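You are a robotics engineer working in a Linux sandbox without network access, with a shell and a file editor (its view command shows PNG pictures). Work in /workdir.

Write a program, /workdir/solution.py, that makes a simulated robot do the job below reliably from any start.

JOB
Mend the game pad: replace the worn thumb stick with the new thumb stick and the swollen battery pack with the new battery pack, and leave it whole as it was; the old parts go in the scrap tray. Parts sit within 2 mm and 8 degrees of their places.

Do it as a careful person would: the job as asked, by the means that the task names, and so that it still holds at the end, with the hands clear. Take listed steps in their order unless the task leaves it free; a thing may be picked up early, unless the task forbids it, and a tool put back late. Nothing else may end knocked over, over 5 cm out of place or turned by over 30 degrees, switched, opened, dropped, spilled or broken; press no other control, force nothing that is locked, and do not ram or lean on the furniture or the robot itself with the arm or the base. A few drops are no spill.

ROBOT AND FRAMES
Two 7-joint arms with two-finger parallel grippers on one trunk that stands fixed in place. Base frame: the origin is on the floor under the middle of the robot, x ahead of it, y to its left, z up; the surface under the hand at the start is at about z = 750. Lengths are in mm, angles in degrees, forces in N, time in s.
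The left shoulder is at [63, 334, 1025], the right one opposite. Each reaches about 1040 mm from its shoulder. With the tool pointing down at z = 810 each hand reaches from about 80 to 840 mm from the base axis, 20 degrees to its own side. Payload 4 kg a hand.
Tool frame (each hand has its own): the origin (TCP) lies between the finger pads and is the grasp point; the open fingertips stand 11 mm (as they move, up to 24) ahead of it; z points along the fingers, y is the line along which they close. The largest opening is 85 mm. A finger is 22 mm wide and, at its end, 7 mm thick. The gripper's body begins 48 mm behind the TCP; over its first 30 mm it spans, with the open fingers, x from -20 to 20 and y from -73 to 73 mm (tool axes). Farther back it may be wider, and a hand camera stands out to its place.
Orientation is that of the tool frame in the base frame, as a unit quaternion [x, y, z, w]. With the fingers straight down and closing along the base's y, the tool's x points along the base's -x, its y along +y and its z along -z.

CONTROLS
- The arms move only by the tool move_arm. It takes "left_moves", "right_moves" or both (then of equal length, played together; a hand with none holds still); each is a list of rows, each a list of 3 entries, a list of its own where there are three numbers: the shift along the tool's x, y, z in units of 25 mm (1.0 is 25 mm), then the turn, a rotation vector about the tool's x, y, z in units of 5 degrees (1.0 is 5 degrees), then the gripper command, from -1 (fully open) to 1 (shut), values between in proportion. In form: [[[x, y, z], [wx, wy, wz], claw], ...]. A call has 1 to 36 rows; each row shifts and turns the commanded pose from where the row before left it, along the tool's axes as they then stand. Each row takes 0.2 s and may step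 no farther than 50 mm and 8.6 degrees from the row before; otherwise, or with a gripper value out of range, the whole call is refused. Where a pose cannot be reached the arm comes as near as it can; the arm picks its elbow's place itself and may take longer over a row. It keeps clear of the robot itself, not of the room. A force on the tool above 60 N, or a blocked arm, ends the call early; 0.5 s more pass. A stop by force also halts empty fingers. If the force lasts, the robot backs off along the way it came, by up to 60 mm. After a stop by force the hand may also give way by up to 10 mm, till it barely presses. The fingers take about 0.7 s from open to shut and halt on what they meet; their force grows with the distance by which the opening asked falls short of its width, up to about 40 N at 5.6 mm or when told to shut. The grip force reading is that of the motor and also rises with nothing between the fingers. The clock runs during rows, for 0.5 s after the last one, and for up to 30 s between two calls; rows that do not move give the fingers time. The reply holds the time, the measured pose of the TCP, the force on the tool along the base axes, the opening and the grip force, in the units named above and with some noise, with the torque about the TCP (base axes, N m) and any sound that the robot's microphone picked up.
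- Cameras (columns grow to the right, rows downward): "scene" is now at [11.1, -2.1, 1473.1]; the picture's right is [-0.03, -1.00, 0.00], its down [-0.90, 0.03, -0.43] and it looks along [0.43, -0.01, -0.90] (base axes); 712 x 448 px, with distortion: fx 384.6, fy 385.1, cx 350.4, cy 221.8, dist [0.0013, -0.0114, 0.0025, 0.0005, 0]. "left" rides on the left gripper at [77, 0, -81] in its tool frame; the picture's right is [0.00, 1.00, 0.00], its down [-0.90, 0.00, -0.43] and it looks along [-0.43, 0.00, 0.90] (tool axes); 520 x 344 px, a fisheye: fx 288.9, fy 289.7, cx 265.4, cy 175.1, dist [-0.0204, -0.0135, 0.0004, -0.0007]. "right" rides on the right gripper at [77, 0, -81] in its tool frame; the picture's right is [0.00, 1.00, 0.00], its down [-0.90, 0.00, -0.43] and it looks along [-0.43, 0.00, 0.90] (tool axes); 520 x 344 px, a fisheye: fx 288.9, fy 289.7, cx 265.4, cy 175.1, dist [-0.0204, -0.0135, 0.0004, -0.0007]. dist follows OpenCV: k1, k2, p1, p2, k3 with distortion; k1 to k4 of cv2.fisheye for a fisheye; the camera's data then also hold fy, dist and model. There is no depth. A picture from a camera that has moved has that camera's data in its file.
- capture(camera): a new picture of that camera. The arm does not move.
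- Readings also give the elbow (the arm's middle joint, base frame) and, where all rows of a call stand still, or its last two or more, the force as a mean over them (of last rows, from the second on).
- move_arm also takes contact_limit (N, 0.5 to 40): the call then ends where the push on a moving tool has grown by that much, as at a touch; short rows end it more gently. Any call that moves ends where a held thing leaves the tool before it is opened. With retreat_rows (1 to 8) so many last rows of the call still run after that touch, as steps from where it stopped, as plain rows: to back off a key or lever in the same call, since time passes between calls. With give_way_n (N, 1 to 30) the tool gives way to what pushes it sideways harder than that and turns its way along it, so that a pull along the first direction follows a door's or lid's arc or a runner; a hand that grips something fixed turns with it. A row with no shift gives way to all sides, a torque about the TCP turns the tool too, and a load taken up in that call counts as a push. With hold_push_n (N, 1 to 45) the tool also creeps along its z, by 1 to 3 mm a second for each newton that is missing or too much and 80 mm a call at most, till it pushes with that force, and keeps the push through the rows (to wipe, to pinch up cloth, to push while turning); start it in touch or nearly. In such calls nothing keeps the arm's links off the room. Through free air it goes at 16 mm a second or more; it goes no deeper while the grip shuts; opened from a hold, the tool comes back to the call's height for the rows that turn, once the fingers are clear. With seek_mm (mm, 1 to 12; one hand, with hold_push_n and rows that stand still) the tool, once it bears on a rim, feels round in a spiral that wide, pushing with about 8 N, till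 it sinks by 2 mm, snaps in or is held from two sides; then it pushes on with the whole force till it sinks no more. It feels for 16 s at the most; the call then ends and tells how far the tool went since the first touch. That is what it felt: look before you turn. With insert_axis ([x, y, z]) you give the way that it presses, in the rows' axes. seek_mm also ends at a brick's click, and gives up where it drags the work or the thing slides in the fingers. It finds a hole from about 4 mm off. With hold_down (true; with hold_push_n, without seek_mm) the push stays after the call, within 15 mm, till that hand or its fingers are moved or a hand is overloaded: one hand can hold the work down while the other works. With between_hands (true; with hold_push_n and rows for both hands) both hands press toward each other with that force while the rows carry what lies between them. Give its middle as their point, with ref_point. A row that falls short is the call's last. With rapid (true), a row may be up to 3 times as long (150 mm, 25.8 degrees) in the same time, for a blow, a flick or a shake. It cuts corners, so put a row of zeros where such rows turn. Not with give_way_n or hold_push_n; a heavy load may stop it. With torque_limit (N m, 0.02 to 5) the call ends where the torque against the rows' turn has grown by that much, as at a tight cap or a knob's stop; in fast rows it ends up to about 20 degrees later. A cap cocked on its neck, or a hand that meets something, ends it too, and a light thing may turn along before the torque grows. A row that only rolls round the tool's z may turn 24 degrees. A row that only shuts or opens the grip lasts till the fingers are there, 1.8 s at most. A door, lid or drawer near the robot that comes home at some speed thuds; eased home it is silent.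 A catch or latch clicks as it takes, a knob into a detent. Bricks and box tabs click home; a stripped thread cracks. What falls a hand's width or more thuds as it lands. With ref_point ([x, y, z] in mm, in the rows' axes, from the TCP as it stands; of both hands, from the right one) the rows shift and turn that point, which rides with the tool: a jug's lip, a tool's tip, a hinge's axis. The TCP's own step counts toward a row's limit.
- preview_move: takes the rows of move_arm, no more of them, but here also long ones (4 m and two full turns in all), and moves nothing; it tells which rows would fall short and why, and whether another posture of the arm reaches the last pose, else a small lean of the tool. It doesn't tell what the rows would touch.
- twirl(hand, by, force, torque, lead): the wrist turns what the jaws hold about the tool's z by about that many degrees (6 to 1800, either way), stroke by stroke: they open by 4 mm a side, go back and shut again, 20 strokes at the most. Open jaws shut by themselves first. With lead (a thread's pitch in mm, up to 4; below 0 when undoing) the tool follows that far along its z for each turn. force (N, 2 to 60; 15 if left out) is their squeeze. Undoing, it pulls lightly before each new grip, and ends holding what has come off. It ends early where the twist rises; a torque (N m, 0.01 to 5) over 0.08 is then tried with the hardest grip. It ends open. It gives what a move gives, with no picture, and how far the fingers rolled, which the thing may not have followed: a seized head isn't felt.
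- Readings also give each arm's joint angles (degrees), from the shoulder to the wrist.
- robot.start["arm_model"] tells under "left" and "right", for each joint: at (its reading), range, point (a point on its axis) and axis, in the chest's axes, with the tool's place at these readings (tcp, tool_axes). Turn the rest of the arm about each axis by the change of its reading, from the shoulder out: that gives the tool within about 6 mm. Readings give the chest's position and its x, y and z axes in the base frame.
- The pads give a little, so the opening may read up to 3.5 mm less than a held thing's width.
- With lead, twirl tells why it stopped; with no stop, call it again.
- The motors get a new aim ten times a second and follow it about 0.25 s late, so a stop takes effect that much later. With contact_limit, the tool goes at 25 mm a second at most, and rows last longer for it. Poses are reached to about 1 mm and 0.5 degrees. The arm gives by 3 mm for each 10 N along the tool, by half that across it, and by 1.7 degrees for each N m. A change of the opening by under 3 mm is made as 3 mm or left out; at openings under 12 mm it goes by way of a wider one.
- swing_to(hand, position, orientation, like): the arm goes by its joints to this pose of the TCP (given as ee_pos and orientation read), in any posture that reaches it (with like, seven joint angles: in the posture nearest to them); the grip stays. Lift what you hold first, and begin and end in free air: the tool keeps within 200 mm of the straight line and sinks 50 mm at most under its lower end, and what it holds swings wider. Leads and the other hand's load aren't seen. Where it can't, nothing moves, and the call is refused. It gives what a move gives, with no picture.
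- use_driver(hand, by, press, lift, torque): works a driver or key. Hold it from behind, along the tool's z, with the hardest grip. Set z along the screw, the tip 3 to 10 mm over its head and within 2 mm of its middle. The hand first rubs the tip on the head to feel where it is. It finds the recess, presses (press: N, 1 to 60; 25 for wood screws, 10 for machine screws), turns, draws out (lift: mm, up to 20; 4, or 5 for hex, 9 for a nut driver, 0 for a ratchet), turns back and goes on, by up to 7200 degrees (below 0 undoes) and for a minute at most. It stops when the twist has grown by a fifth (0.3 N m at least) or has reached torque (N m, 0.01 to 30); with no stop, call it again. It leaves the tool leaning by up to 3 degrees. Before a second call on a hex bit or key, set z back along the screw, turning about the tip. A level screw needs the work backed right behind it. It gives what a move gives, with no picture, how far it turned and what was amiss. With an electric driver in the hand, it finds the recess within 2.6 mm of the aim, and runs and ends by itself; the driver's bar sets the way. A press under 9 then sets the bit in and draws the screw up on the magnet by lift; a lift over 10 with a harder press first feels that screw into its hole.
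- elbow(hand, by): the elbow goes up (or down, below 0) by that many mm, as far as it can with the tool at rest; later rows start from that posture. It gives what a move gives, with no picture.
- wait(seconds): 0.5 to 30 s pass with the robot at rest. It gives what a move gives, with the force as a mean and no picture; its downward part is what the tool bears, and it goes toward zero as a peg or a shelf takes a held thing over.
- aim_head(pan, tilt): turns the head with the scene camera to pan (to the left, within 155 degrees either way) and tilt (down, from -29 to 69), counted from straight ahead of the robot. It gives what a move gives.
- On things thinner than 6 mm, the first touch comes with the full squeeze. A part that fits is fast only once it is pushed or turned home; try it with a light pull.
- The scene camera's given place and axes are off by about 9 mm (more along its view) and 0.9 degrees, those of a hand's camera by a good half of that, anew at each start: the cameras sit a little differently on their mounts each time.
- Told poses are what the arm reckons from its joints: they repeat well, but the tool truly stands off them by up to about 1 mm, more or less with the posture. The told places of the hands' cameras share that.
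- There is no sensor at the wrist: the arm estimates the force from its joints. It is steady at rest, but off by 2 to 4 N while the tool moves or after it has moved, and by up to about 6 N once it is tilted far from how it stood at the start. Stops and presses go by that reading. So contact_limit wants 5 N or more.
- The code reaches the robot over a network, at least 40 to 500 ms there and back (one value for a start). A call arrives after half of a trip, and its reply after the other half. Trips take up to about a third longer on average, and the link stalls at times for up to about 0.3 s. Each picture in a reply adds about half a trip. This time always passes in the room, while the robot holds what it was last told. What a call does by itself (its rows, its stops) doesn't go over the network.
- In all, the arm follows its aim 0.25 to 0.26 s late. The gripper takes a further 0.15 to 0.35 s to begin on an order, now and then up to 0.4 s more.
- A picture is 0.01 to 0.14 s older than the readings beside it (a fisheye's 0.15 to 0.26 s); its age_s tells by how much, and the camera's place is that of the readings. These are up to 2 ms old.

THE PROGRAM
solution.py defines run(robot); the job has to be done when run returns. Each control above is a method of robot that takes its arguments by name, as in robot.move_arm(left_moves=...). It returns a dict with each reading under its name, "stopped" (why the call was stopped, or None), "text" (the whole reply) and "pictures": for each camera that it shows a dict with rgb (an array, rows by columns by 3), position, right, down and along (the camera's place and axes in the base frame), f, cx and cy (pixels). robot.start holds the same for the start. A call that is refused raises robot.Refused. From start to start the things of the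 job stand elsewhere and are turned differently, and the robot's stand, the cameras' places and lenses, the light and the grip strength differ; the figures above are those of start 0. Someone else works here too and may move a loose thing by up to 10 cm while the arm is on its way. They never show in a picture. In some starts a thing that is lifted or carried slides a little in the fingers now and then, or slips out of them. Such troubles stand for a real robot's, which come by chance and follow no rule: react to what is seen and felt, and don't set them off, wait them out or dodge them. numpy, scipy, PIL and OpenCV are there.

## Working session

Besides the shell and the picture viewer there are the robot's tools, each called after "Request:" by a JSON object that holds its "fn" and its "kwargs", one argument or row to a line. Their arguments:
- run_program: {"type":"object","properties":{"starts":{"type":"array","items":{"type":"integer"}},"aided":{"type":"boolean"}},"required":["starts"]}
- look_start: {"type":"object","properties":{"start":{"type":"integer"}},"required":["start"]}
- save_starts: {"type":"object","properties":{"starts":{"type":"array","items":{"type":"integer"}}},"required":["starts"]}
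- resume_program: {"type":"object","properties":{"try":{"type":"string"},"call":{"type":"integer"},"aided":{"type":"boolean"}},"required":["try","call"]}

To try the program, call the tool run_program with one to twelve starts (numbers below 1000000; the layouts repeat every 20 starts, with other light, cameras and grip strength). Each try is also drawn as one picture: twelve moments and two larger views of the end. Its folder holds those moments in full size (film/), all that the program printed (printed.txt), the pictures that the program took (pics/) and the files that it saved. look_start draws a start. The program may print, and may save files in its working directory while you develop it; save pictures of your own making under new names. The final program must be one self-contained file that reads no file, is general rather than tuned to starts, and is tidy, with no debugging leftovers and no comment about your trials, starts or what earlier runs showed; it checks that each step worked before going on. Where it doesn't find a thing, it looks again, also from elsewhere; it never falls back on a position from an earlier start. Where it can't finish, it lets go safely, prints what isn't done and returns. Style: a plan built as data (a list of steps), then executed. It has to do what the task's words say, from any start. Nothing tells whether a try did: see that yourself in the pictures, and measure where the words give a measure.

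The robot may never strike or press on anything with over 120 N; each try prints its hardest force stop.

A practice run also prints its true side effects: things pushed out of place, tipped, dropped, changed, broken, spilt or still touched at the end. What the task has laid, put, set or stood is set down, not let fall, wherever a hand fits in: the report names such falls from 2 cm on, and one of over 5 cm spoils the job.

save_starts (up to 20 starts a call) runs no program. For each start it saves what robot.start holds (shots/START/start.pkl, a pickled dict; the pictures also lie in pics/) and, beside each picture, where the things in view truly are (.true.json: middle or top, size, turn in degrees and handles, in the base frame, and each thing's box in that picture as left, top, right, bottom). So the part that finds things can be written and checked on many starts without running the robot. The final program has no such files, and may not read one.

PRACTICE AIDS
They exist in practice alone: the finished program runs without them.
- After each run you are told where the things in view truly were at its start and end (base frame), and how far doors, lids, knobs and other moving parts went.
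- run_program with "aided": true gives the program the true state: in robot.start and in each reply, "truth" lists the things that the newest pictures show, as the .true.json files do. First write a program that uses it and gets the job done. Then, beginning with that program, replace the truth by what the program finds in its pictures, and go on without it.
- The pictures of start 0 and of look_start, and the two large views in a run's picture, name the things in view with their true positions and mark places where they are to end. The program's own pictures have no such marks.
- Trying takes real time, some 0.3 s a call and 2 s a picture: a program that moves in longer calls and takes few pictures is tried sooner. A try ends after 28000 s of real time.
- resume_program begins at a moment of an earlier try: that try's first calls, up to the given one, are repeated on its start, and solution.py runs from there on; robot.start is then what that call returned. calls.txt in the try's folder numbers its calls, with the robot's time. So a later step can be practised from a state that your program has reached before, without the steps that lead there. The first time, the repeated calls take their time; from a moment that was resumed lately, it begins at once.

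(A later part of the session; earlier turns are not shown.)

View /workdir/dev/m.png

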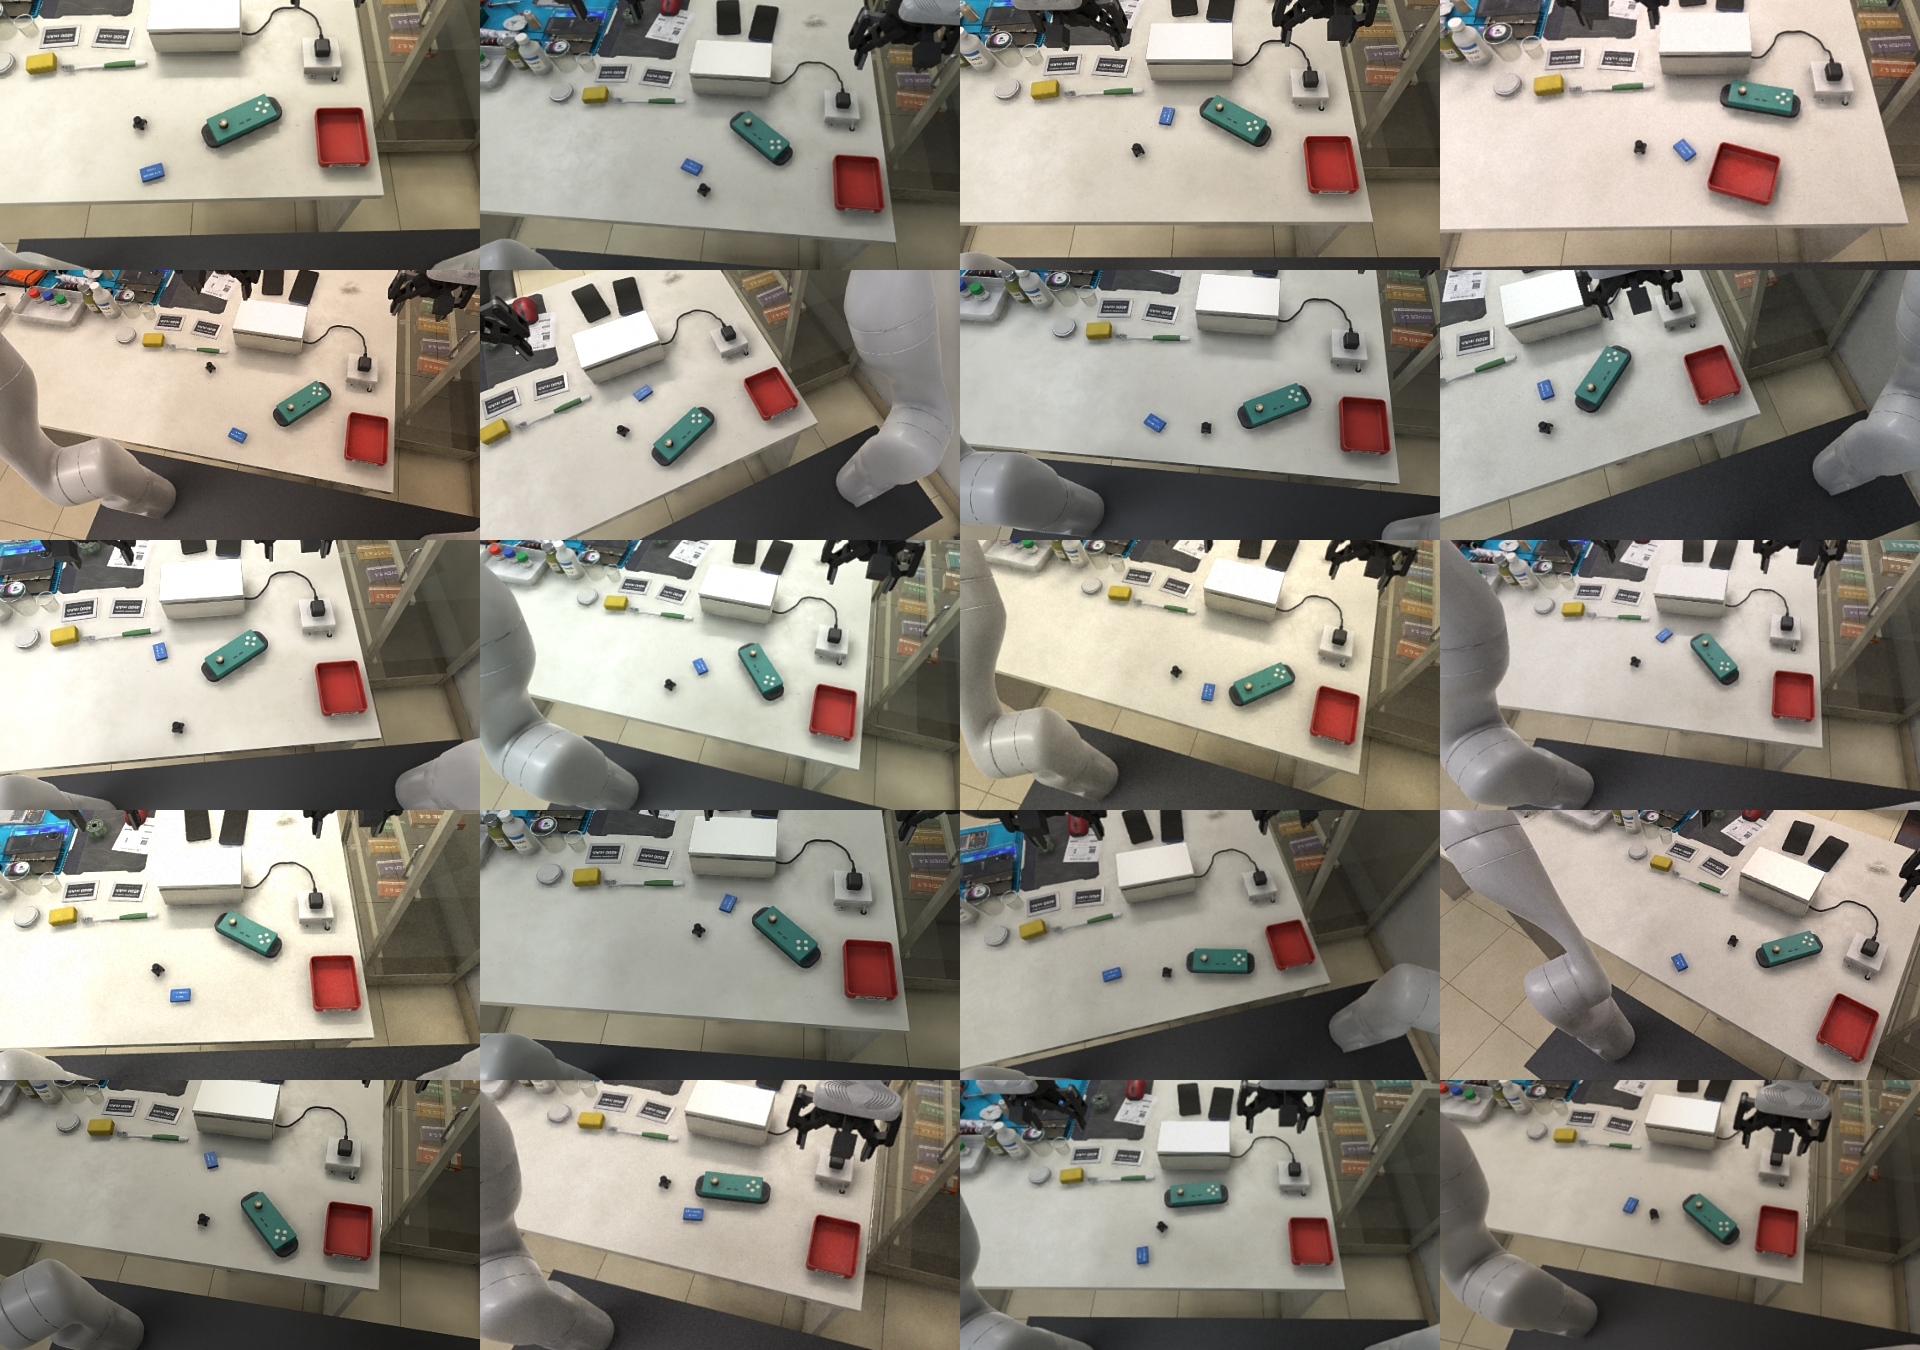

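```bash
cd /workdir; cat > dev/lib0.py <<'E'
import numpy as np, pickle, cv2
from scipy.spatial.transform import Rotation as Rot
def down(yaw,tilt=0,roll=0):
    "yaw 0: tool x=-X, y=+Y"
    return Rot.from_euler('z',yaw,degrees=True)*Rot.from_quat([0,1,0,0])*Rot.from_euler('y',tilt,degrees=True)*Rot.from_euler('x',roll,degrees=True)
class B:
    def __init__(s,robot):
        s.r=robot; s.last=dict(robot.start); s.claw={'left':-1,'right':-1}; s.T={}; s.note(robot.start); s.n=0
    def note(s,r):
        s.last.update(r)
        tr=r.get('truth')
        if tr:
            if isinstance(tr,dict): tr=tr.get('things',[])
            for t in tr:
                if 'centre' in t and 'size' in t: s.T[t['name']]=t
        return r
    def pos(s,h): return np.array(s.last[h+'_ee_pos'],float)
    def rot(s,h): return Rot.from_quat(s.last[h+'_orientation'])
    def rows(s,h,p,R=None,claw=None,step=40,astep=8,n=None):
        p0,R0=s.pos(h),s.rot(h)
        if R is None: R=R0
        if claw is not None: s.claw[h]=claw
        rv=(R0.inv()*R).as_rotvec(degrees=True); d=np.array(p,float)-p0
        n=n or max(1,int(np.ceil(max(np.linalg.norm(d)/step,np.linalg.norm(rv)/astep))))
        out=[]
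        for i in range(n):
            Ri=R0*Rot.from_rotvec(rv*i/n,degrees=True)
            out.append([(Ri.inv().apply(d/n)/25).tolist(),(rv/n/5).tolist(),s.claw[h]])
        return out
    def go(s,h,p,R=None,claw=None,step=40,astep=8,still=0,say=True,**k):
        rows=s.rows(h,p,R,claw,step,astep)+[[[0,0,0],[0,0,0],s.claw[h]]]*still
        for i in range(0,len(rows),36):
            r=s.note(s.r.move_arm(**{h+'_moves':rows[i:i+36]},**k))
            if r['stopped']: break
        if say: s.say(h,'go %s'%np.round(p,1))
        return r
    def say(s,h,t=''):
        r=s.last
        extra=[l for l in r['text'].split('\n') if not l.startswith(('left_','right_','clock','chest','head'))]
        print(h,t,'t',r['clock'],'pos',r[h+'_ee_pos'],'F',r[h+'_force'],'M',r[h+'_moment'],'w',r[h+'_gripper_width'],'g',r[h+'_finger_force'],'stop',r['stopped'],[e[:300] for e in extra if not e.startswith('truth')])
    def grip(s,h,w,n=1):
        s.claw[h]=float(np.clip(1-2*w/85,-1,1))
        r=s.note(s.r.move_arm(**{h+'_moves':[[[0,0,0],[0,0,0],s.claw[h]]]*n})); s.say(h,'grip %s'%w); return r
    def cap(s,c,name=None):
        r=s.note(s.r.capture(camera=c)); p=r['pictures'][c]
        d=dict(p); d['truth']=r.get('truth'); d['state']={k:v for k,v in s.last.items() if k.startswith(('left_','right_'))}
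        pickle.dump(d,open('cap_%02d_%s.pkl'%(s.n,name or c),'wb')); s.n+=1
        return p
    def truth(s):
        for n in ['game pad body','face shell','worn thumb stick','thumb stick','battery pack','swollen battery pack']:
            if n in s.T: t=s.T[n]; print('    ',n,t['centre'],t['size'],t['yaw'],t['tilt'],t['foot_top_z'])
    def look(s,h,target,yaw,dist,tilt=0,name=None):
        R=down(yaw,tilt)
        cam=np.array(target)-dist*R.apply([-0.43,0,0.903])
        p=cam-R.apply([77,0,-81])
        s.go(h,p,R,still=1); return s.cap(h,name)
E
cat dev/lib0.py > solution.py; cat >> solution.py <<'E'
def run(robot):
    b=B(robot); print(robot.start.keys()); print([a for a in dir(robot) if not a.startswith('_')])
    P=b.T['game pad body']; c=np.array(P['centre']); y=P['yaw']
    r=b.go('right',[400,-330,1040]); print(r.keys(), r['pictures'].keys(), r['text'][:1500])
    b.look('left',c,y+90,170,25)
    b.look('left',c,y+90,165,-15)
    b.look('left',c+[0,0,10],y+90,190,-38)
    b.go('left',b.pos('left')+[0,0,80])
    b.look('left',c,y,190,-15)
    b.go('left',b.pos('left')+[0,0,60])
    S=b.T['thumb stick']
    b.look('left',S['centre'],0,150,0)
    b.look('left',S['centre'],0,125,-25)
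    b.go('left',b.pos('left')+[0,0,80])
    S=b.T['battery pack']
    b.look('left',S['centre'],17,150,0)
    b.look('left',S['centre'],-73,150,-20)
    b.look('left',S['centre'],107,150,-20)
    b.go('left',b.pos('left')+[0,0,80])
E
```

```text
(no output)
```

Request:
{"fn": "run_program", "kwargs": {
  "starts": [0],
  "aided": true
}}

```text
start 0: the program ran to its end; ended at 32 s after 23 calls; force stops 0; side effects: none; picture: runs/003_start0/film.png
truly, at the start (base frame, mm): game pad body middle [394.0, 47.0, 759.0], turned -64.0 degrees; battery pack middle [284.0, 225.0, 754.0], turned 107.0 degrees; thumb stick middle [393.0, 262.0, 763.0], turned -17.0 degrees; face shell middle [394.0, 47.0, 772.0], turned -64.0 degrees; worn thumb stick middle [375.0, 84.0, 777.0], turned -64.0 degrees; scrap tray top [350.0, -155.0, 754.0], turned -90.0 degrees; heating plate plug middle [555.0, -130.0, 783.0], turned 90.0 degrees; toothbrush middle [545.0, 360.0, 758.0], turned 94.0 degrees; cleaning sponge middle [550.0, 500.0, 761.0]; scrap tray middle [350.0, -155.0, 764.0], turned -90.0 degrees; spare battery middle [630.0, 355.0, 752.0], turned 85.0 degrees; spare battery middle [635.0, 480.0, 752.0], turned 94.0 degrees; small plastic cup middle [648.0, 550.0, 770.0], turned 90.0 degrees; heating plate cord middle [662.0, -65.0, 762.0]; alcohol pad tin middle [555.0, 595.0, 757.0], turned 90.0 degrees; lid middle [638.0, 677.0, 860.0], turned -90.0 degrees
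truly, at the end (base frame, mm): game pad body middle [394.0, 47.0, 759.0], turned -64.0 degrees; battery pack middle [284.0, 225.0, 754.0], turned 107.0 degrees; thumb stick middle [393.0, 262.0, 763.0], turned -17.0 degrees; face shell middle [394.0, 47.0, 772.0], turned -64.0 degrees; worn thumb stick middle [375.0, 84.0, 777.0], turned -64.0 degrees; scrap tray top [350.0, -155.0, 754.0], turned -90.0 degrees; toothbrush middle [545.0, 360.0, 758.0], turned 94.0 degrees; scrap tray middle [350.0, -155.0, 764.0], turned -90.0 degrees; heating plate plug middle [555.0, -130.0, 783.0], turned 90.0 degrees; heating plate middle [640.0, 150.0, 790.0], turned 90.0 degrees; spare battery middle [630.0, 355.0, 752.0], turned 85.0 degrees; cleaning sponge middle [550.0, 500.0, 761.0]
 t 10.5 pos [400.5, 57.2, 898.5] F [1.8, -0.1, -2.1] M [0.02, 0.29, -0.13] w 85.2 g 0.0 stop None ['left hand out of reach, approached as far as the arm can: row 2 (row 2: joint 6, 7 at its end (1 is at the shoulder); short by 11.0 mm and 0.0 degrees)', "left joints allow a turn about the tool's z of: [360.0, 0.0]"]
left go [381.7  72.1 845.3] t 13.9 pos [381.9, 72.1, 844.6] F [0.7, -0.7, -1.7] M [-0.07, 0.05, 0.07] w 85.2 g 0.0 stop None ["left joints allow a turn about the tool's z of: [250.0, -100.0]"]
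left go [381.9  72.1 904.6] t 15.5 pos [380.7, 72.4, 905.4] F [1.8, -0.5, -1.4] M [-0.06, 0.27, 0.01] w 85.2 g 0.0 stop None ["left joints allow a turn about the tool's z of: [360.0, -100.0]"]
left go [405.5 262.  817.4] t 18.5 pos [406.2, 262.4, 817.0] F [0.3, -0.6, -0.7] M [0.09, -0.01, 0.11] w 85.2 g 0.0 stop None ["left joints allow a turn about the tool's z of: [360.0, -60.0]"]
left go [400.6 262.  801.7] t 20.6 pos [401.7, 262.2, 804.5] F [2.6, -1.1, 1.1] M [0.06, 0.4, 0.07] w 85.2 g 0.0 stop None ['left hand out of reach, approached as far as the arm can: row 4 (row 4: joint 4 at its end (1 is at the shoulder); short by 3.0 mm and 5.0 degrees)', "left joints allow a turn about the tool's z of: [270.0, -70.0]"]
left go [401.7 262.2 884.5] t 22.4 pos [402.0, 261.6, 884.5] F [2.3, -0.5, -1.5] M [0.12, 0.2, -0.02] w 85.2 g 0.0 stop None ["left joints allow a turn about the tool's z of: [360.0, -70.0]"]
left go [296.  228.7 808.4] t 24.2 pos [295.6, 229.2, 808.6] F [2.3, -0.2, 0.2] M [-0.03, 0.43, 0.02] w 85.2 g 0.1 stop None ["left joints allow a turn about the tool's z of: [360.0, -50.0]"]
left go [282.  231.6 809.4] t 27.1 pos [295.0, 228.9, 809.1] F [0.7, 0.6, -0.3] M [-0.1, 0.08, 0.07] w 85.2 g 0.1 stop None ['left hand out of reach, approached as far as the arm can: row 3 (row 3: joint 4, 6 at its end (1 is at the shoulder); short by 3.0 mm and 4.0 degrees)', "left joints allow a turn about the tool's z of: [280.0, -80.0]"]
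left go [286.  218.4 809.4] t 30.1 pos [289.3, 223.0, 810.1] F [1.6, -0.9, 0.0] M [-0.01, 0.23, 0.07] w 85.2 g 0.1 stop None ['left hand out of reach, approached as far as the arm can: row 9 (row 9: joint 6, 7 at its end (1 is at the shoulder); short by 1.0 mm and 6.0 degrees)', "left joints allow a turn about the tool's z of: [360.0, 0.0]"]
left go [289.3 223.  890.1] t 31.9 pos [288.7, 223.2, 889.9] F [1.8, -0.9, -2.2] M [0.11, 0.05, 0.1] w 85.2 g 0.1 stop None ["left joints allow a turn about the tool's z of: [180.0, 0.0]"]
```

```bash
cd /workdir; ls runs/003_start0 runs/003_start0/pics | head -80 | tr '\n' ' '; head -c 3500 runs/003_start0/printed.txt; head -5 runs/003_start0/calls.txt
cat > dev/mont.py <<'E'
import sys,glob,pickle,numpy as np
from PIL import Image,ImageDraw
def mont(files,out,cols=3,scale=1.25):
    ims=[]
    for f in files:
        im=Image.fromarray(pickle.load(open(f,'rb'))['rgb']) if f.endswith('pkl') else Image.open(f).convert('RGB')
        im=im.resize((int(im.width*scale),int(im.height*scale)),Image.BICUBIC); ImageDraw.Draw(im).text((3,3),'/'.join(f.split('/')[-2:]),fill=(255,0,255)); ims.append(im)
    w,h=max(i.width for i in ims),max(i.height for i in ims)
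    W=Image.new('RGB',(cols*w,-(-len(ims)//cols)*h))
    for i,im in enumerate(ims): W.paste(im,((i%cols)*w,(i//cols)*h))
    W.save(out)
if __name__=='__main__': mont(sys.argv[3:],'dev/m.png',int(sys.argv[1]),float(sys.argv[2]))
E
python3 dev/mont.py 3 1.25 runs/003_start0/cap*.pkl
```

```text
runs/003_start0: calls.txt cap_00_left.pkl cap_01_left.pkl cap_02_left.pkl cap_03_left.pkl cap_04_left.pkl cap_05_left.pkl cap_06_left.pkl cap_07_left.pkl cap_08_left.pkl film film.png pics printed.txt solution.py  runs/003_start0/pics: 000_left.json 000_left.png 000_right.json 000_right.png 000_scene.json 000_scene.png 004_left.json 004_left.png 006_left.json 006_left.png 008_left.json 008_left.png 012_left.json 012_left.png 016_left.json 016_left.png 019_left.json 019_left.png 022_left.json 022_left.png 025_left.json 025_left.png 027_left.json 027_left.png dict_keys(['stopped', 'text', 'clock', 'left_ee_pos', 'left_orientation', 'left_force', 'left_moment', 'left_gripper_width', 'left_finger_force', 'left_joint angles', 'left_elbow', 'right_ee_pos', 'right_orientation', 'right_force', 'right_moment', 'right_gripper_width', 'right_finger_force', 'right_joint angles', 'right_elbow', 'chest position', 'chest axes', 'head pan, tilt', 'truth', 'pictures', 'arm_model'])
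['Refused', 'start']
right go [ 400 -330 1040] t 2.4 pos [399.1, -330.9, 1039.3] F [2.4, 0.7, -0.5] M [-0.12, 0.38, 0.12] w 85.2 g 0.1 stop None ["right joints allow a turn about the tool's z of: [350.0, 0.0]"]
dict_keys(['stopped', 'text', 'clock', 'left_ee_pos', 'left_orientation', 'left_force', 'left_moment', 'left_gripper_width', 'left_finger_force', 'left_joint angles', 'left_elbow', 'right_ee_pos', 'right_orientation', 'right_force', 'right_moment', 'right_gripper_width', 'right_finger_force', 'right_joint angles', 'right_elbow', "right joints allow a turn about the tool's z of", 'chest position', 'chest axes', 'head pan, tilt', 'truth', 'pictures']) dict_keys([]) clock: 2.4
left_ee_pos: [493.0, 387.6, 1038.0]
left_orientation: [-0.001, 1.0, 0.0, 0.001]
left_force: [0.4, 0.0, 0.1]
left_moment: [-0.02, 0.06, 0.02]
left_gripper_width: 85.2
left_finger_force: 0.0
left_joint angles: [33.6, 26.3, 63.6, 87.4, -23.8, 80.9, -148.7]
left_elbow: [225.1, 231.0, 1398.9]
right_ee_pos: [399.1, -330.9, 1039.3]
right_orientation: [0.0, 1.0, 0.0, 0.0]
right_force: [2.4, 0.7, -0.5]
right_moment: [-0.12, 0.38, 0.12]
right_gripper_width: 85.2
right_finger_force: 0.1
right_joint angles: [-30.8, 7.5, -34.3, 101.3, 4.4, 72.6, 175.4]
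right_elbow: [101.1, -362.1, 1441.8]
right joints allow a turn about the tool's z of: [350.0, 0.0]
chest position: [0.1, -0.0, 1024.8]
chest axes: [[1.0, 0.0, 0.0], [0.0, 1.0, 0.0], [0.0, 0.0, 1.0]]
head pan, tilt: [-1.8, 64.3]
left go [424.7  62.  823.1] t 5.5 pos [425.0, 68.3, 825.8] F [0.4, 1.1, -1.0] M [-0.07, 0.22, 0.05] w 85.2 g 0.1 stop None ['left hand out of reach, approached as far as the arm can: row 10 (row 10: joint 6, 7 at its end (1 is at the shoulder); short by 7.0 mm and 1.0 degrees)', "left joints allow a turn about the tool's z of: [360.0, 0.0]"]
left go [383.4  41.8 826.2] t 7.4 pos [405.7, 57.2, 826.7] F [2.0, 1.0, -1.0] M [-0.02, 0.29, -0.01] w 85.2 g 0.0 stop None ['left hand out of reach, approached as far as the arm can: row 3 (row 3: joint 6, 7 at its end (1 is at the shoulder); short by 7.0 mm and 6.0 degrees)', "left joints allow a turn about the tool's z of: [360.0, 0.0]"]
left go [340.6  20.9 837.5] t 8.8 pos [400.9, 55.6, 828.1] F [1.3, 0.5, -1.2] M [-0.13, 0.2, 0.06] w 85.2 g 0.0 stop None ['left hand out of reach, approached as far as the arm can: row 1 (row 1: joint 6, 7 at its end (1 is at the shoulder); short by 8.0 mm and 5.0 degrees)', "left joints allow a turn about the tool's z of: [360.0, 0.0]"]
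left go [400.9  55.6 908.1] t 10.5 pos [400.5, 57.2, 898.5] F [1.8, -0.1, -2.1] M [0.02, 0.29, -0.13] w 85.2 g 0.0 stop None ['left hand out of reach, approached as far as the arm can: row 2 (row 2: joint 6, 7 at its end (1 is at the shoulder); short by 11.0 mm and 0.0 degrees)', "left joints allow a turn about the tool's z of: [360.0, 0.0]"]
left go [381.7  72.1 845.3] t 13.9 pos [381.9, 72.1, 844.6] F [0.7, -0.7, -1.7] M [-0.07, 0.05, 0.07] w 85.2 g 0.0 stop None ["left joints allow a turn about the tool's z of: [250.0, -100.0]"]
left go [381.9  72.1 904.6] t 15.5 pos [380.7, 72.4, 91 2.4 s move_arm
2 5.5 s move_arm
3 5.8 s capture
4 7.4 s move_arm
5 7.7 s capture
```

View /workdir/dev/m.png

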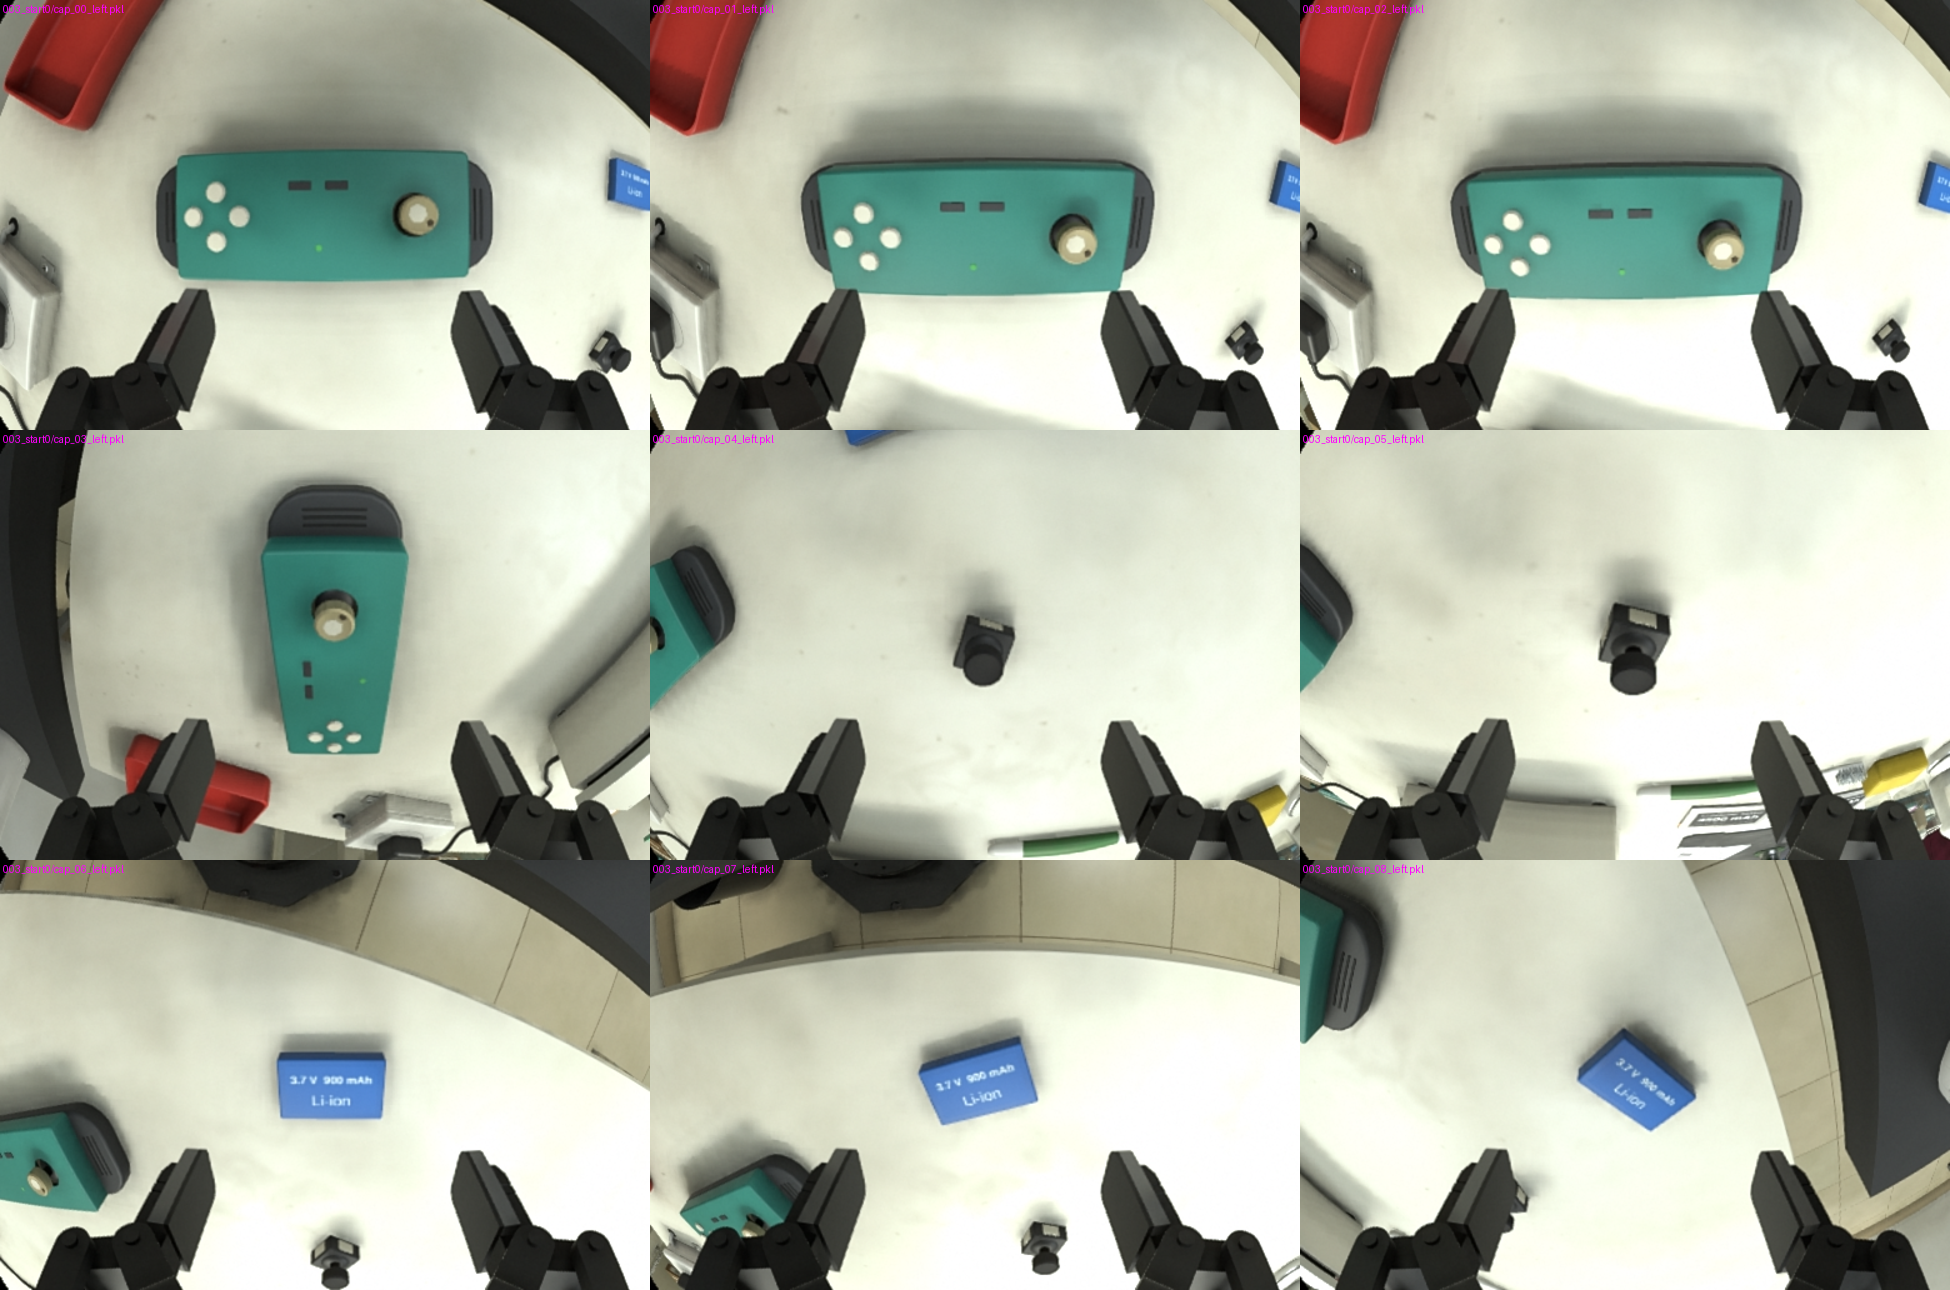

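```bash
cd /workdir; python3 - <<'E'
s=open('dev/lib0.py').read()
s=s.replace("('left_','right_','clock','chest','head')","('left_','right_','clock','chest','head','left joints allow','right joints allow')")
s=s.replace("import numpy as np, pickle, cv2","import numpy as np, pickle, cv2\n_log=open('log.txt','w')\ndef print(*a): _log.write(' '.join(map(str,a))+'\\n'); _log.flush()")
open('dev/lib0.py','w').write(s)
E
cat dev/lib0.py > solution.py; cat >> solution.py <<'E'
def run(robot):
    b=B(robot)
    P=b.T['game pad body']; c=np.array(P['centre']); y=P['yaw']
    b.go('right',[480,-250,1040],down(-20))
    b.go('left',[c[0],c[1],860],down(y)); print(b.last['left_joint angles'])
    b.go('left',[c[0],c[1],787],down(y),step=20,still=1); b.cap('left')
    b.grip('left',0); b.cap('left')
    for z in (789,792,797,805):
        b.go('left',[c[0],c[1],z],down(y),step=2,still=2); b.cap('left'); b.truth()
    b.cap('scene')
E
```

```text
(no output)
```

Request:
{"fn": "run_program", "kwargs": {
  "starts": [0],
  "aided": true
}}

```text
start 0: the program ran to its end; ended at 21 s after 15 calls; force stops 0; side effects: wm face is still touched; picture: runs/004_start0/film.png
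truly, at the start (base frame, mm): game pad body middle [394.0, 47.0, 759.0], turned -64.0 degrees; battery pack middle [284.0, 225.0, 754.0], turned 107.0 degrees; thumb stick middle [393.0, 262.0, 763.0], turned -17.0 degrees; face shell middle [394.0, 47.0, 772.0], turned -64.0 degrees; worn thumb stick middle [375.0, 84.0, 777.0], turned -64.0 degrees; scrap tray top [350.0, -155.0, 754.0], turned -90.0 degrees; heating plate plug middle [555.0, -130.0, 783.0], turned 90.0 degrees; toothbrush middle [545.0, 360.0, 758.0], turned 94.0 degrees; cleaning sponge middle [550.0, 500.0, 761.0]; scrap tray middle [350.0, -155.0, 764.0], turned -90.0 degrees; spare battery middle [630.0, 355.0, 752.0], turned 85.0 degrees; spare battery middle [635.0, 480.0, 752.0], turned 94.0 degrees; small plastic cup middle [648.0, 550.0, 770.0], turned 90.0 degrees; heating plate cord middle [662.0, -65.0, 762.0]; alcohol pad tin middle [555.0, 595.0, 757.0], turned 90.0 degrees; lid middle [638.0, 677.0, 860.0], turned -90.0 degrees
truly, at the end (base frame, mm): game pad body middle [393.0, 47.0, 777.0], turned -64.0 degrees; battery pack middle [284.0, 225.0, 754.0], turned 107.0 degrees; thumb stick middle [393.0, 262.0, 763.0], turned -17.0 degrees; face shell middle [393.0, 47.0, 790.0], turned -64.0 degrees; worn thumb stick middle [375.0, 84.0, 795.0], turned -64.0 degrees; scrap tray top [350.0, -155.0, 754.0], turned -90.0 degrees; scrap tray middle [350.0, -155.0, 764.0], turned -90.0 degrees; heating plate plug middle [555.0, -130.0, 783.0], turned 90.0 degrees; heating plate middle [640.0, 150.0, 790.0], turned 90.0 degrees; heating plate cord middle [662.0, -65.0, 762.0]; toothbrush middle [545.0, 360.0, 758.0], turned 94.0 degrees; spare battery middle [630.0, 355.0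, 752.0], turned 85.0 degrees
```

```bash
cd /workdir; grep -v '^  ' runs/004_start0/log.txt | cut -c1-220
cat > dev/kin.py <<'E'
import numpy as np
from scipy.spatial.transform import Rotation as Rot
from scipy.optimize import least_squares
class Arm:
    def __init__(s,start,h):
        m=start['arm_model'][h]; A=np.array(start['chest axes']).T; o=np.array(start['chest position'])
        s.at=np.array(m['at']); s.rng=np.array(m['range']); s.pt=np.array(m['point'])@A.T+o; s.ax=np.array(m['axis'])@A.T
        s.ax/=np.linalg.norm(s.ax,axis=1)[:,None]
        s.tcp=A@m['tcp']+o; s.R=A@np.array(m['tool_axes']).T
    def fk(s,q):
        R=np.eye(3); t=np.zeros(3); pts=[];axs=[]
        Rs=Rot.from_rotvec(s.ax*np.radians(np.array(q)-s.at)[:,None]).as_matrix()
        for i in range(7):
            pts.append(R@s.pt[i]+t); axs.append(R@s.ax[i])
            t=R@(s.pt[i]-Rs[i]@s.pt[i])+t; R=R@Rs[i]
        return R@s.tcp+t,R@s.R,np.array(pts),np.array(axs)
E
python3 - <<'E'
import sys,pickle; sys.path.insert(0,'dev')
from kin import *
np.set_printoptions(precision=2,suppress=True)
for s in (0,5):
  d=pickle.load(open(f'shots/{s}/start.pkl','rb'))
  for h in ('left','right'):
    a=Arm(d,h); p,R,pts,axs=a.fk(np.zeros(7)); print(h,p,R.ravel()); 
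    if s==0: print(np.c_[pts,axs])
    d2=pickle.load(open(f'shots/1/start.pkl','rb'))
    print(a.fk(d2[h+'_joint angles'])[0]-d2[h+'_ee_pos'])
for s in range(20):
  d=pickle.load(open(f'shots/{s}/start.pkl','rb')); print(d['left_joint angles'],d['right_joint angles'])
E
```

```text
right go [ 480 -250 1040] t 1.5 pos [480.1, -250.6, 1040.0] F [-0.9, 1.7, 0.1] M [-0.32, -0.17, 0.18] w 85.2 g 0.2 stop None []
left go [394.  47. 860.] t 5.1 pos [394.5, 48.1, 861.1] F [1.9, 0.4, -0.6] M [-0.15, 0.35, -0.07] w 85.2 g 0.1 stop None []
[65.4, 33.4, 37.4, 105.1, -25.9, 50.0, -131.5]
left go [394.  47. 787.] t 7.6 pos [392.6, 46.4, 786.0] F [0.5, 0.0, 0.8] M [-0.04, 0.08, 0.11] w 85.2 g 0.1 stop None []
left grip 0 t 10.2 pos [393.0, 46.4, 786.5] F [0.6, -0.4, 0.6] M [0.04, 0.07, 0.09] w 58.0 g 39.6 stop None []
left go [394.  47. 789.] t 12.3 pos [394.2, 46.9, 788.3] F [0.4, 0.3, -1.6] M [-0.08, 0.07, 0.04] w 58.0 g 39.6 stop None []
left go [394.  47. 792.] t 14.4 pos [394.0, 47.2, 792.2] F [0.6, -0.4, -2.9] M [-0.03, 0.08, 0.03] w 58.0 g 39.2 stop None []
left go [394.  47. 797.] t 16.6 pos [393.9, 46.9, 797.0] F [0.5, 0.7, -3.3] M [-0.13, 0.02, -0.01] w 58.0 g 39.6 stop None []
left go [394.  47. 805.] t 19.6 pos [393.7, 46.6, 805.2] F [0.7, 0.1, -3.0] M [-0.06, 0.04, 0.05] w 58.0 g 40.0 stop None []
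left [  60.   328.7 2069.4] [-1.  0.  0. -0. -1. -0.  0. -0.  1.]
[[  59.97  330.02  896.4     0.      0.     -1.  ]
 [  59.97  335.43 1024.8    -0.      1.      0.  ]
 [  59.99  341.8  1235.17   -0.     -0.      1.  ]
 [  59.94  335.43 1445.54   -0.      1.     -0.  ]
 [  59.97  329.1  1654.01    0.     -0.      1.  ]
 [  59.93  328.95 1759.9    -0.      1.      0.  ]
 [  59.94  328.7  1927.4     0.     -0.      1.  ]]
[-0.17  0.13 -0.1 ]
right [  60.11 -328.64 2069.43] [-1.  0. -0. -0. -1. -0. -0. -0.  1.]
[[  60.23 -329.98  896.4     0.      0.      1.  ]
 [  60.26 -335.37 1024.8    -0.      1.      0.  ]
 [  60.25 -341.68 1235.17   -0.      0.     -1.  ]
 [  60.2  -335.33 1445.53   -0.      1.      0.  ]
 [  60.16 -328.97 1653.98    0.     -0.     -1.  ]
 [  60.15 -328.78 1759.93   -0.      1.      0.  ]
 [  60.16 -328.61 1927.43    0.      0.     -1.  ]]
[0.13 0.26 0.4 ]
left [  60.    328.43 2069.44] [-1.  0.  0. -0. -1. -0.  0. -0.  1.]
[-0.15 -0.12 -0.04]
right [  60.26 -328.75 2069.4 ] [-1.  0. -0. -0. -1.  0. -0.  0.  1.]
[ 0.07 -0.    0.37]
[33.6, 26.3, 63.6, 87.4, -23.8, 80.9, -148.7] [10.4, 23.5, -30.8, 81.4, 12.1, 78.3, 138.4]
[-29.7, 22.5, -57.0, 80.0, 18.8, 87.5, 153.9] [-14.1, 16.4, -47.5, 89.1, 12.2, 79.8, 145.7]
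[-11.7, 22.4, -31.0, 92.9, 12.2, 68.1, 158.0] [1.8, 21.2, -37.0, 85.6, 12.9, 77.5, 140.3]
[-0.5, 22.8, -43.0, 82.4, 15.5, 80.8, 137.3] [-41.6, 39.2, -71.9, 82.4, 37.1, 84.5, 150.5]
[-28.5, 19.3, -66.3, 88.7, 17.8, 83.6, 141.3] [-11.2, 32.5, -47.9, 83.0, 24.4, 75.2, 141.5]
[-8.8, 12.4, -36.9, 87.3, 7.5, 82.7, 151.5] [28.8, 33.8, 52.1, 79.9, -26.5, 79.0, -156.4]
[-4.1, 29.6, -39.0, 76.7, 18.4, 80.0, 145.6] [-15.3, 15.4, -48.4, 85.5, 11.5, 84.1, 146.6]
[-48.5, 32.6, -87.7, 84.7, 32.7, 93.1, 143.4] [37.2, 18.0, -7.8, 87.8, 2.5, 74.4, 134.7]
[-9.9, 21.6, -30.0, 89.0, 11.1, 72.4, 158.3] [9.1, 23.4, -32.0, 82.3, 12.4, 77.9, 138.5]
[11.0, 19.1, 34.2, 82.7, -10.8, 81.5, -156.7] [22.5, 23.9, -17.9, 72.1, 7.2, 85.1, 140.5]
[-27.8, 41.9, -71.3, 79.6, 39.4, 85.6, 138.6] [7.8, 35.3, -34.1, 69.1, 19.3, 80.9, 140.2]
[30.1, 28.7, 50.8, 88.1, -22.7, 74.1, -156.5] [19.9, 22.8, -19.5, 74.9, 7.5, 83.6, 141.2]
[-24.5, 23.4, -51.8, 82.4, 18.3, 82.9, 152.7] [-1.5, 19.6, -40.3, 81.3, 12.6, 83.7, 141.5]
[-5.1, 30.6, -40.0, 80.0, 19.7, 76.4, 144.6] [-36.4, 19.9, -74.4, 90.1, 19.2, 84.6, 141.2]
[-7.0, 19.2, -46.2, 80.5, 13.8, 86.0, 141.5] [-31.5, 33.9, -67.5, 91.7, 32.0, 76.1, 139.5]
[116.6, -38.8, 73.7, 92.4, 37.5, 98.2, 139.0] [16.0, 21.1, -22.2, 75.7, 7.9, 84.7, 142.4]
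[-40.9, 41.7, -80.1, 83.5, 40.9, 88.3, 142.5] [3.9, 33.2, -35.6, 71.4, 19.0, 81.3, 142.3]
[38.2, 21.8, 66.7, 85.7, -20.1, 85.6, -151.5] [35.7, 17.1, -9.4, 86.1, 3.0, 77.0, 134.6]
[22.4, 24.5, 40.0, 89.7, -16.2, 71.8, -159.7] [18.5, 22.8, -20.6, 77.9, 7.9, 80.7, 141.2]
[15.2, 19.3, 35.2, 83.5, -11.1, 80.6, -159.7] [38.0, 16.8, -6.2, 84.6, 1.8, 78.8, 135.7]
```

View /workdir/runs/004_start0/film.png

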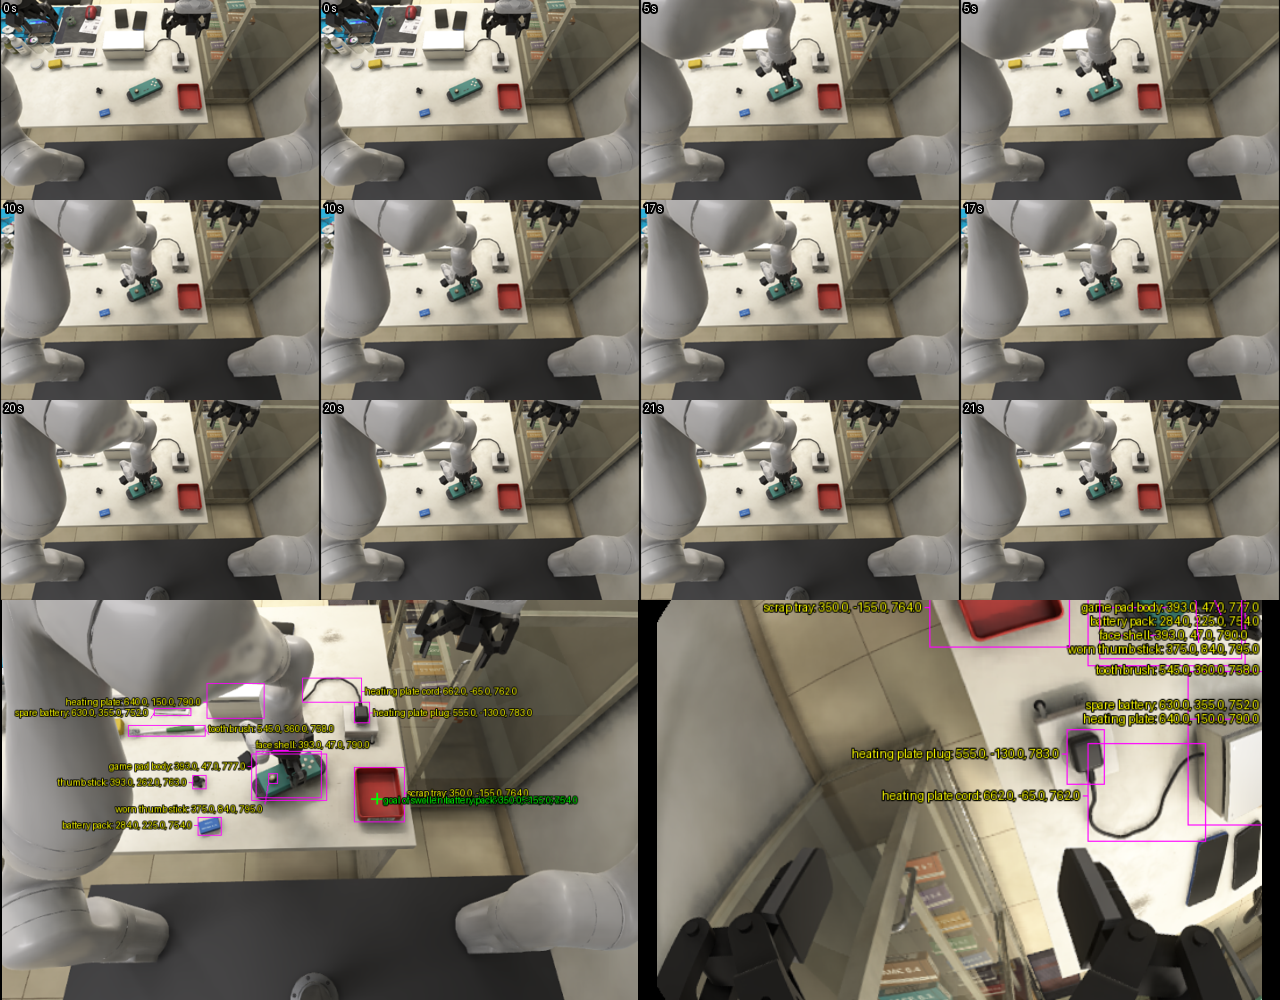

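```bash
cd /workdir; cat >> dev/lib0.py <<'E'
    def swing(s,h,p,R,sw=0):
        q=ik(h,p,R,sw)
        r=s.note(s.r.swing_to(hand=h,position=[float(v) for v in p],orientation=R.as_quat().tolist(),like=q.tolist())); s.say(h,'swing %s %s -> %s'%(np.round(p),np.round(q),r[h+'_joint angles'])); return r
    def still(s,h,n,**k):
        r=s.note(s.r.move_arm(**{h+'_moves':[[[0,0,0],[0,0,0],s.claw[h]]]*n},**k)); s.say(h,'still %s'%k); return r
def wrap(a): return (a+180)%360-180
def ik(h,p,R,sw=0):
    sg=1 if h=='left' else -1
    S=np.array([60,330*sg,1024.8]); L1,L2=420.8,314.4
    M=R.as_matrix(); W=np.array(p)-309.5*M[:,2]; d=np.linalg.norm(W-S); u=(W-S)/d
    a=(L1**2-L2**2+d*d)/(2*d); hh=np.sqrt(max(L1**2-a*a,0))
    v=np.array([0,0,1.])-u[2]*u; v/=np.linalg.norm(v); v=Rot.from_rotvec(u*np.radians(-sg*sw)).apply(v)
    e=(a*u+hh*v)/L1; f=(W-S-L1*e)/L2
    best=None
    for k in (1,-1):
        a1=np.arctan2(k*e[1],k*e[0]); q2=k*np.arccos(e[2]); A=Rot.from_euler('ZY',[a1,q2]); g=A.inv().apply(f)
        a3=np.arctan2(g[1],g[0]); q4=np.arccos(np.clip(g[2],-1,1)); A=A*Rot.from_euler('ZY',[a3,q4])
        a5,q6,a7=(A.inv()*R*Rot.from_euler('z',np.pi)).as_euler('ZYZ')
        q=np.degrees([-sg*a1,q2,sg*a3,q4,sg*a5,q6,sg*a7])
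        if best is None or abs(q[2])<abs(best[2]): best=q
    return best
E
cat dev/lib0.py > solution.py; cat >> solution.py <<'E'
def run(robot):
    b=B(robot)
    P=b.T['game pad body']; c=np.array(P['centre']); y=P['yaw']; c[2]=0
    F=Rot.from_euler('z',y,degrees=True); at=lambda x,yy,z:c+F.apply([x,yy,z])
    Rh=down(y-90,0,25); print(F.inv().apply(Rh.as_matrix().T))
    if F.inv().apply(Rh.apply([0,0,1]))[0]>0: Rh=down(y-90,0,-25)
    b.grip('right',0)
    tip=at(79,0,790)
    b.swing('right',tip+[0,0,130]-24*Rh.apply([0,0,1]),Rh)
    b.go('right',tip-24*Rh.apply([0,0,1]),Rh,still=1)
    b.swing('left',at(-20,0,930),down(y))
    b.go('left',at(-20,0,830),down(y)); b.cap('left')
    b.go('right',b.pos('right')-[0,0,35],Rh,step=3,contact_limit=6); b.cap('right')
    b.still('right',8,hold_push_n=30,hold_down=True,insert_axis=Rh.inv().apply([0,0,-1]).tolist()); b.cap('right'); b.truth()
    b.go('left',at(15,0,830),down(y))
    b.go('left',at(15,0,787),down(y),step=10,still=1); b.cap('right')
    b.grip('left',0); 
    for z in (789,791,793,796,800,805):
        b.go('left',at(15,0,z),down(y),step=2,still=2); b.say('right'); b.cap('left'); b.truth()
    b.cap('right')
E
```

```text
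(no output)
```

Request:
{"fn": "run_program", "kwargs": {
  "starts": [0],
  "aided": true
}}

```text
start 0: the program ran to its end; ended at 42 s after 27 calls; force stops 0; side effects: wm body is still touched; wm face is still touched; picture: runs/005_start0/film.png
truly, at the start (base frame, mm): game pad body middle [394.0, 47.0, 759.0], turned -64.0 degrees; battery pack middle [284.0, 225.0, 754.0], turned 107.0 degrees; thumb stick middle [393.0, 262.0, 763.0], turned -17.0 degrees; face shell middle [394.0, 47.0, 772.0], turned -64.0 degrees; worn thumb stick middle [375.0, 84.0, 777.0], turned -64.0 degrees; scrap tray top [350.0, -155.0, 754.0], turned -90.0 degrees; heating plate plug middle [555.0, -130.0, 783.0], turned 90.0 degrees; toothbrush middle [545.0, 360.0, 758.0], turned 94.0 degrees; cleaning sponge middle [550.0, 500.0, 761.0]; scrap tray middle [350.0, -155.0, 764.0], turned -90.0 degrees; spare battery middle [630.0, 355.0, 752.0], turned 85.0 degrees; spare battery middle [635.0, 480.0, 752.0], turned 94.0 degrees; small plastic cup middle [648.0, 550.0, 770.0], turned 90.0 degrees; heating plate cord middle [662.0, -65.0, 762.0]; alcohol pad tin middle [555.0, 595.0, 757.0], turned 90.0 degrees; lid middle [638.0, 677.0, 860.0], turned -90.0 degrees
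truly, at the end (base frame, mm): game pad body middle [394.0, 47.0, 759.0], turned -64.0 degrees; battery pack middle [284.0, 225.0, 754.0], turned 107.0 degrees; thumb stick middle [393.0, 262.0, 763.0], turned -17.0 degrees; face shell middle [393.0, 47.0, 788.0], turned -64.0 degrees; worn thumb stick middle [376.0, 84.0, 776.0], turned -63.0 degrees; scrap tray top [350.0, -155.0, 754.0], turned -90.0 degrees; scrap tray middle [350.0, -155.0, 764.0], turned -90.0 degrees; heating plate cord middle [662.0, -65.0, 762.0]; heating plate middle [640.0, 150.0, 790.0], turned 90.0 degrees; toothbrush middle [545.0, 360.0, 758.0], turned 94.0 degrees; spare battery middle [630.0, 355.0, 752.0], turned 85.0 degrees; mobile phone middle [860.0, 80.0, 754.0], turned 84.0 degrees
```

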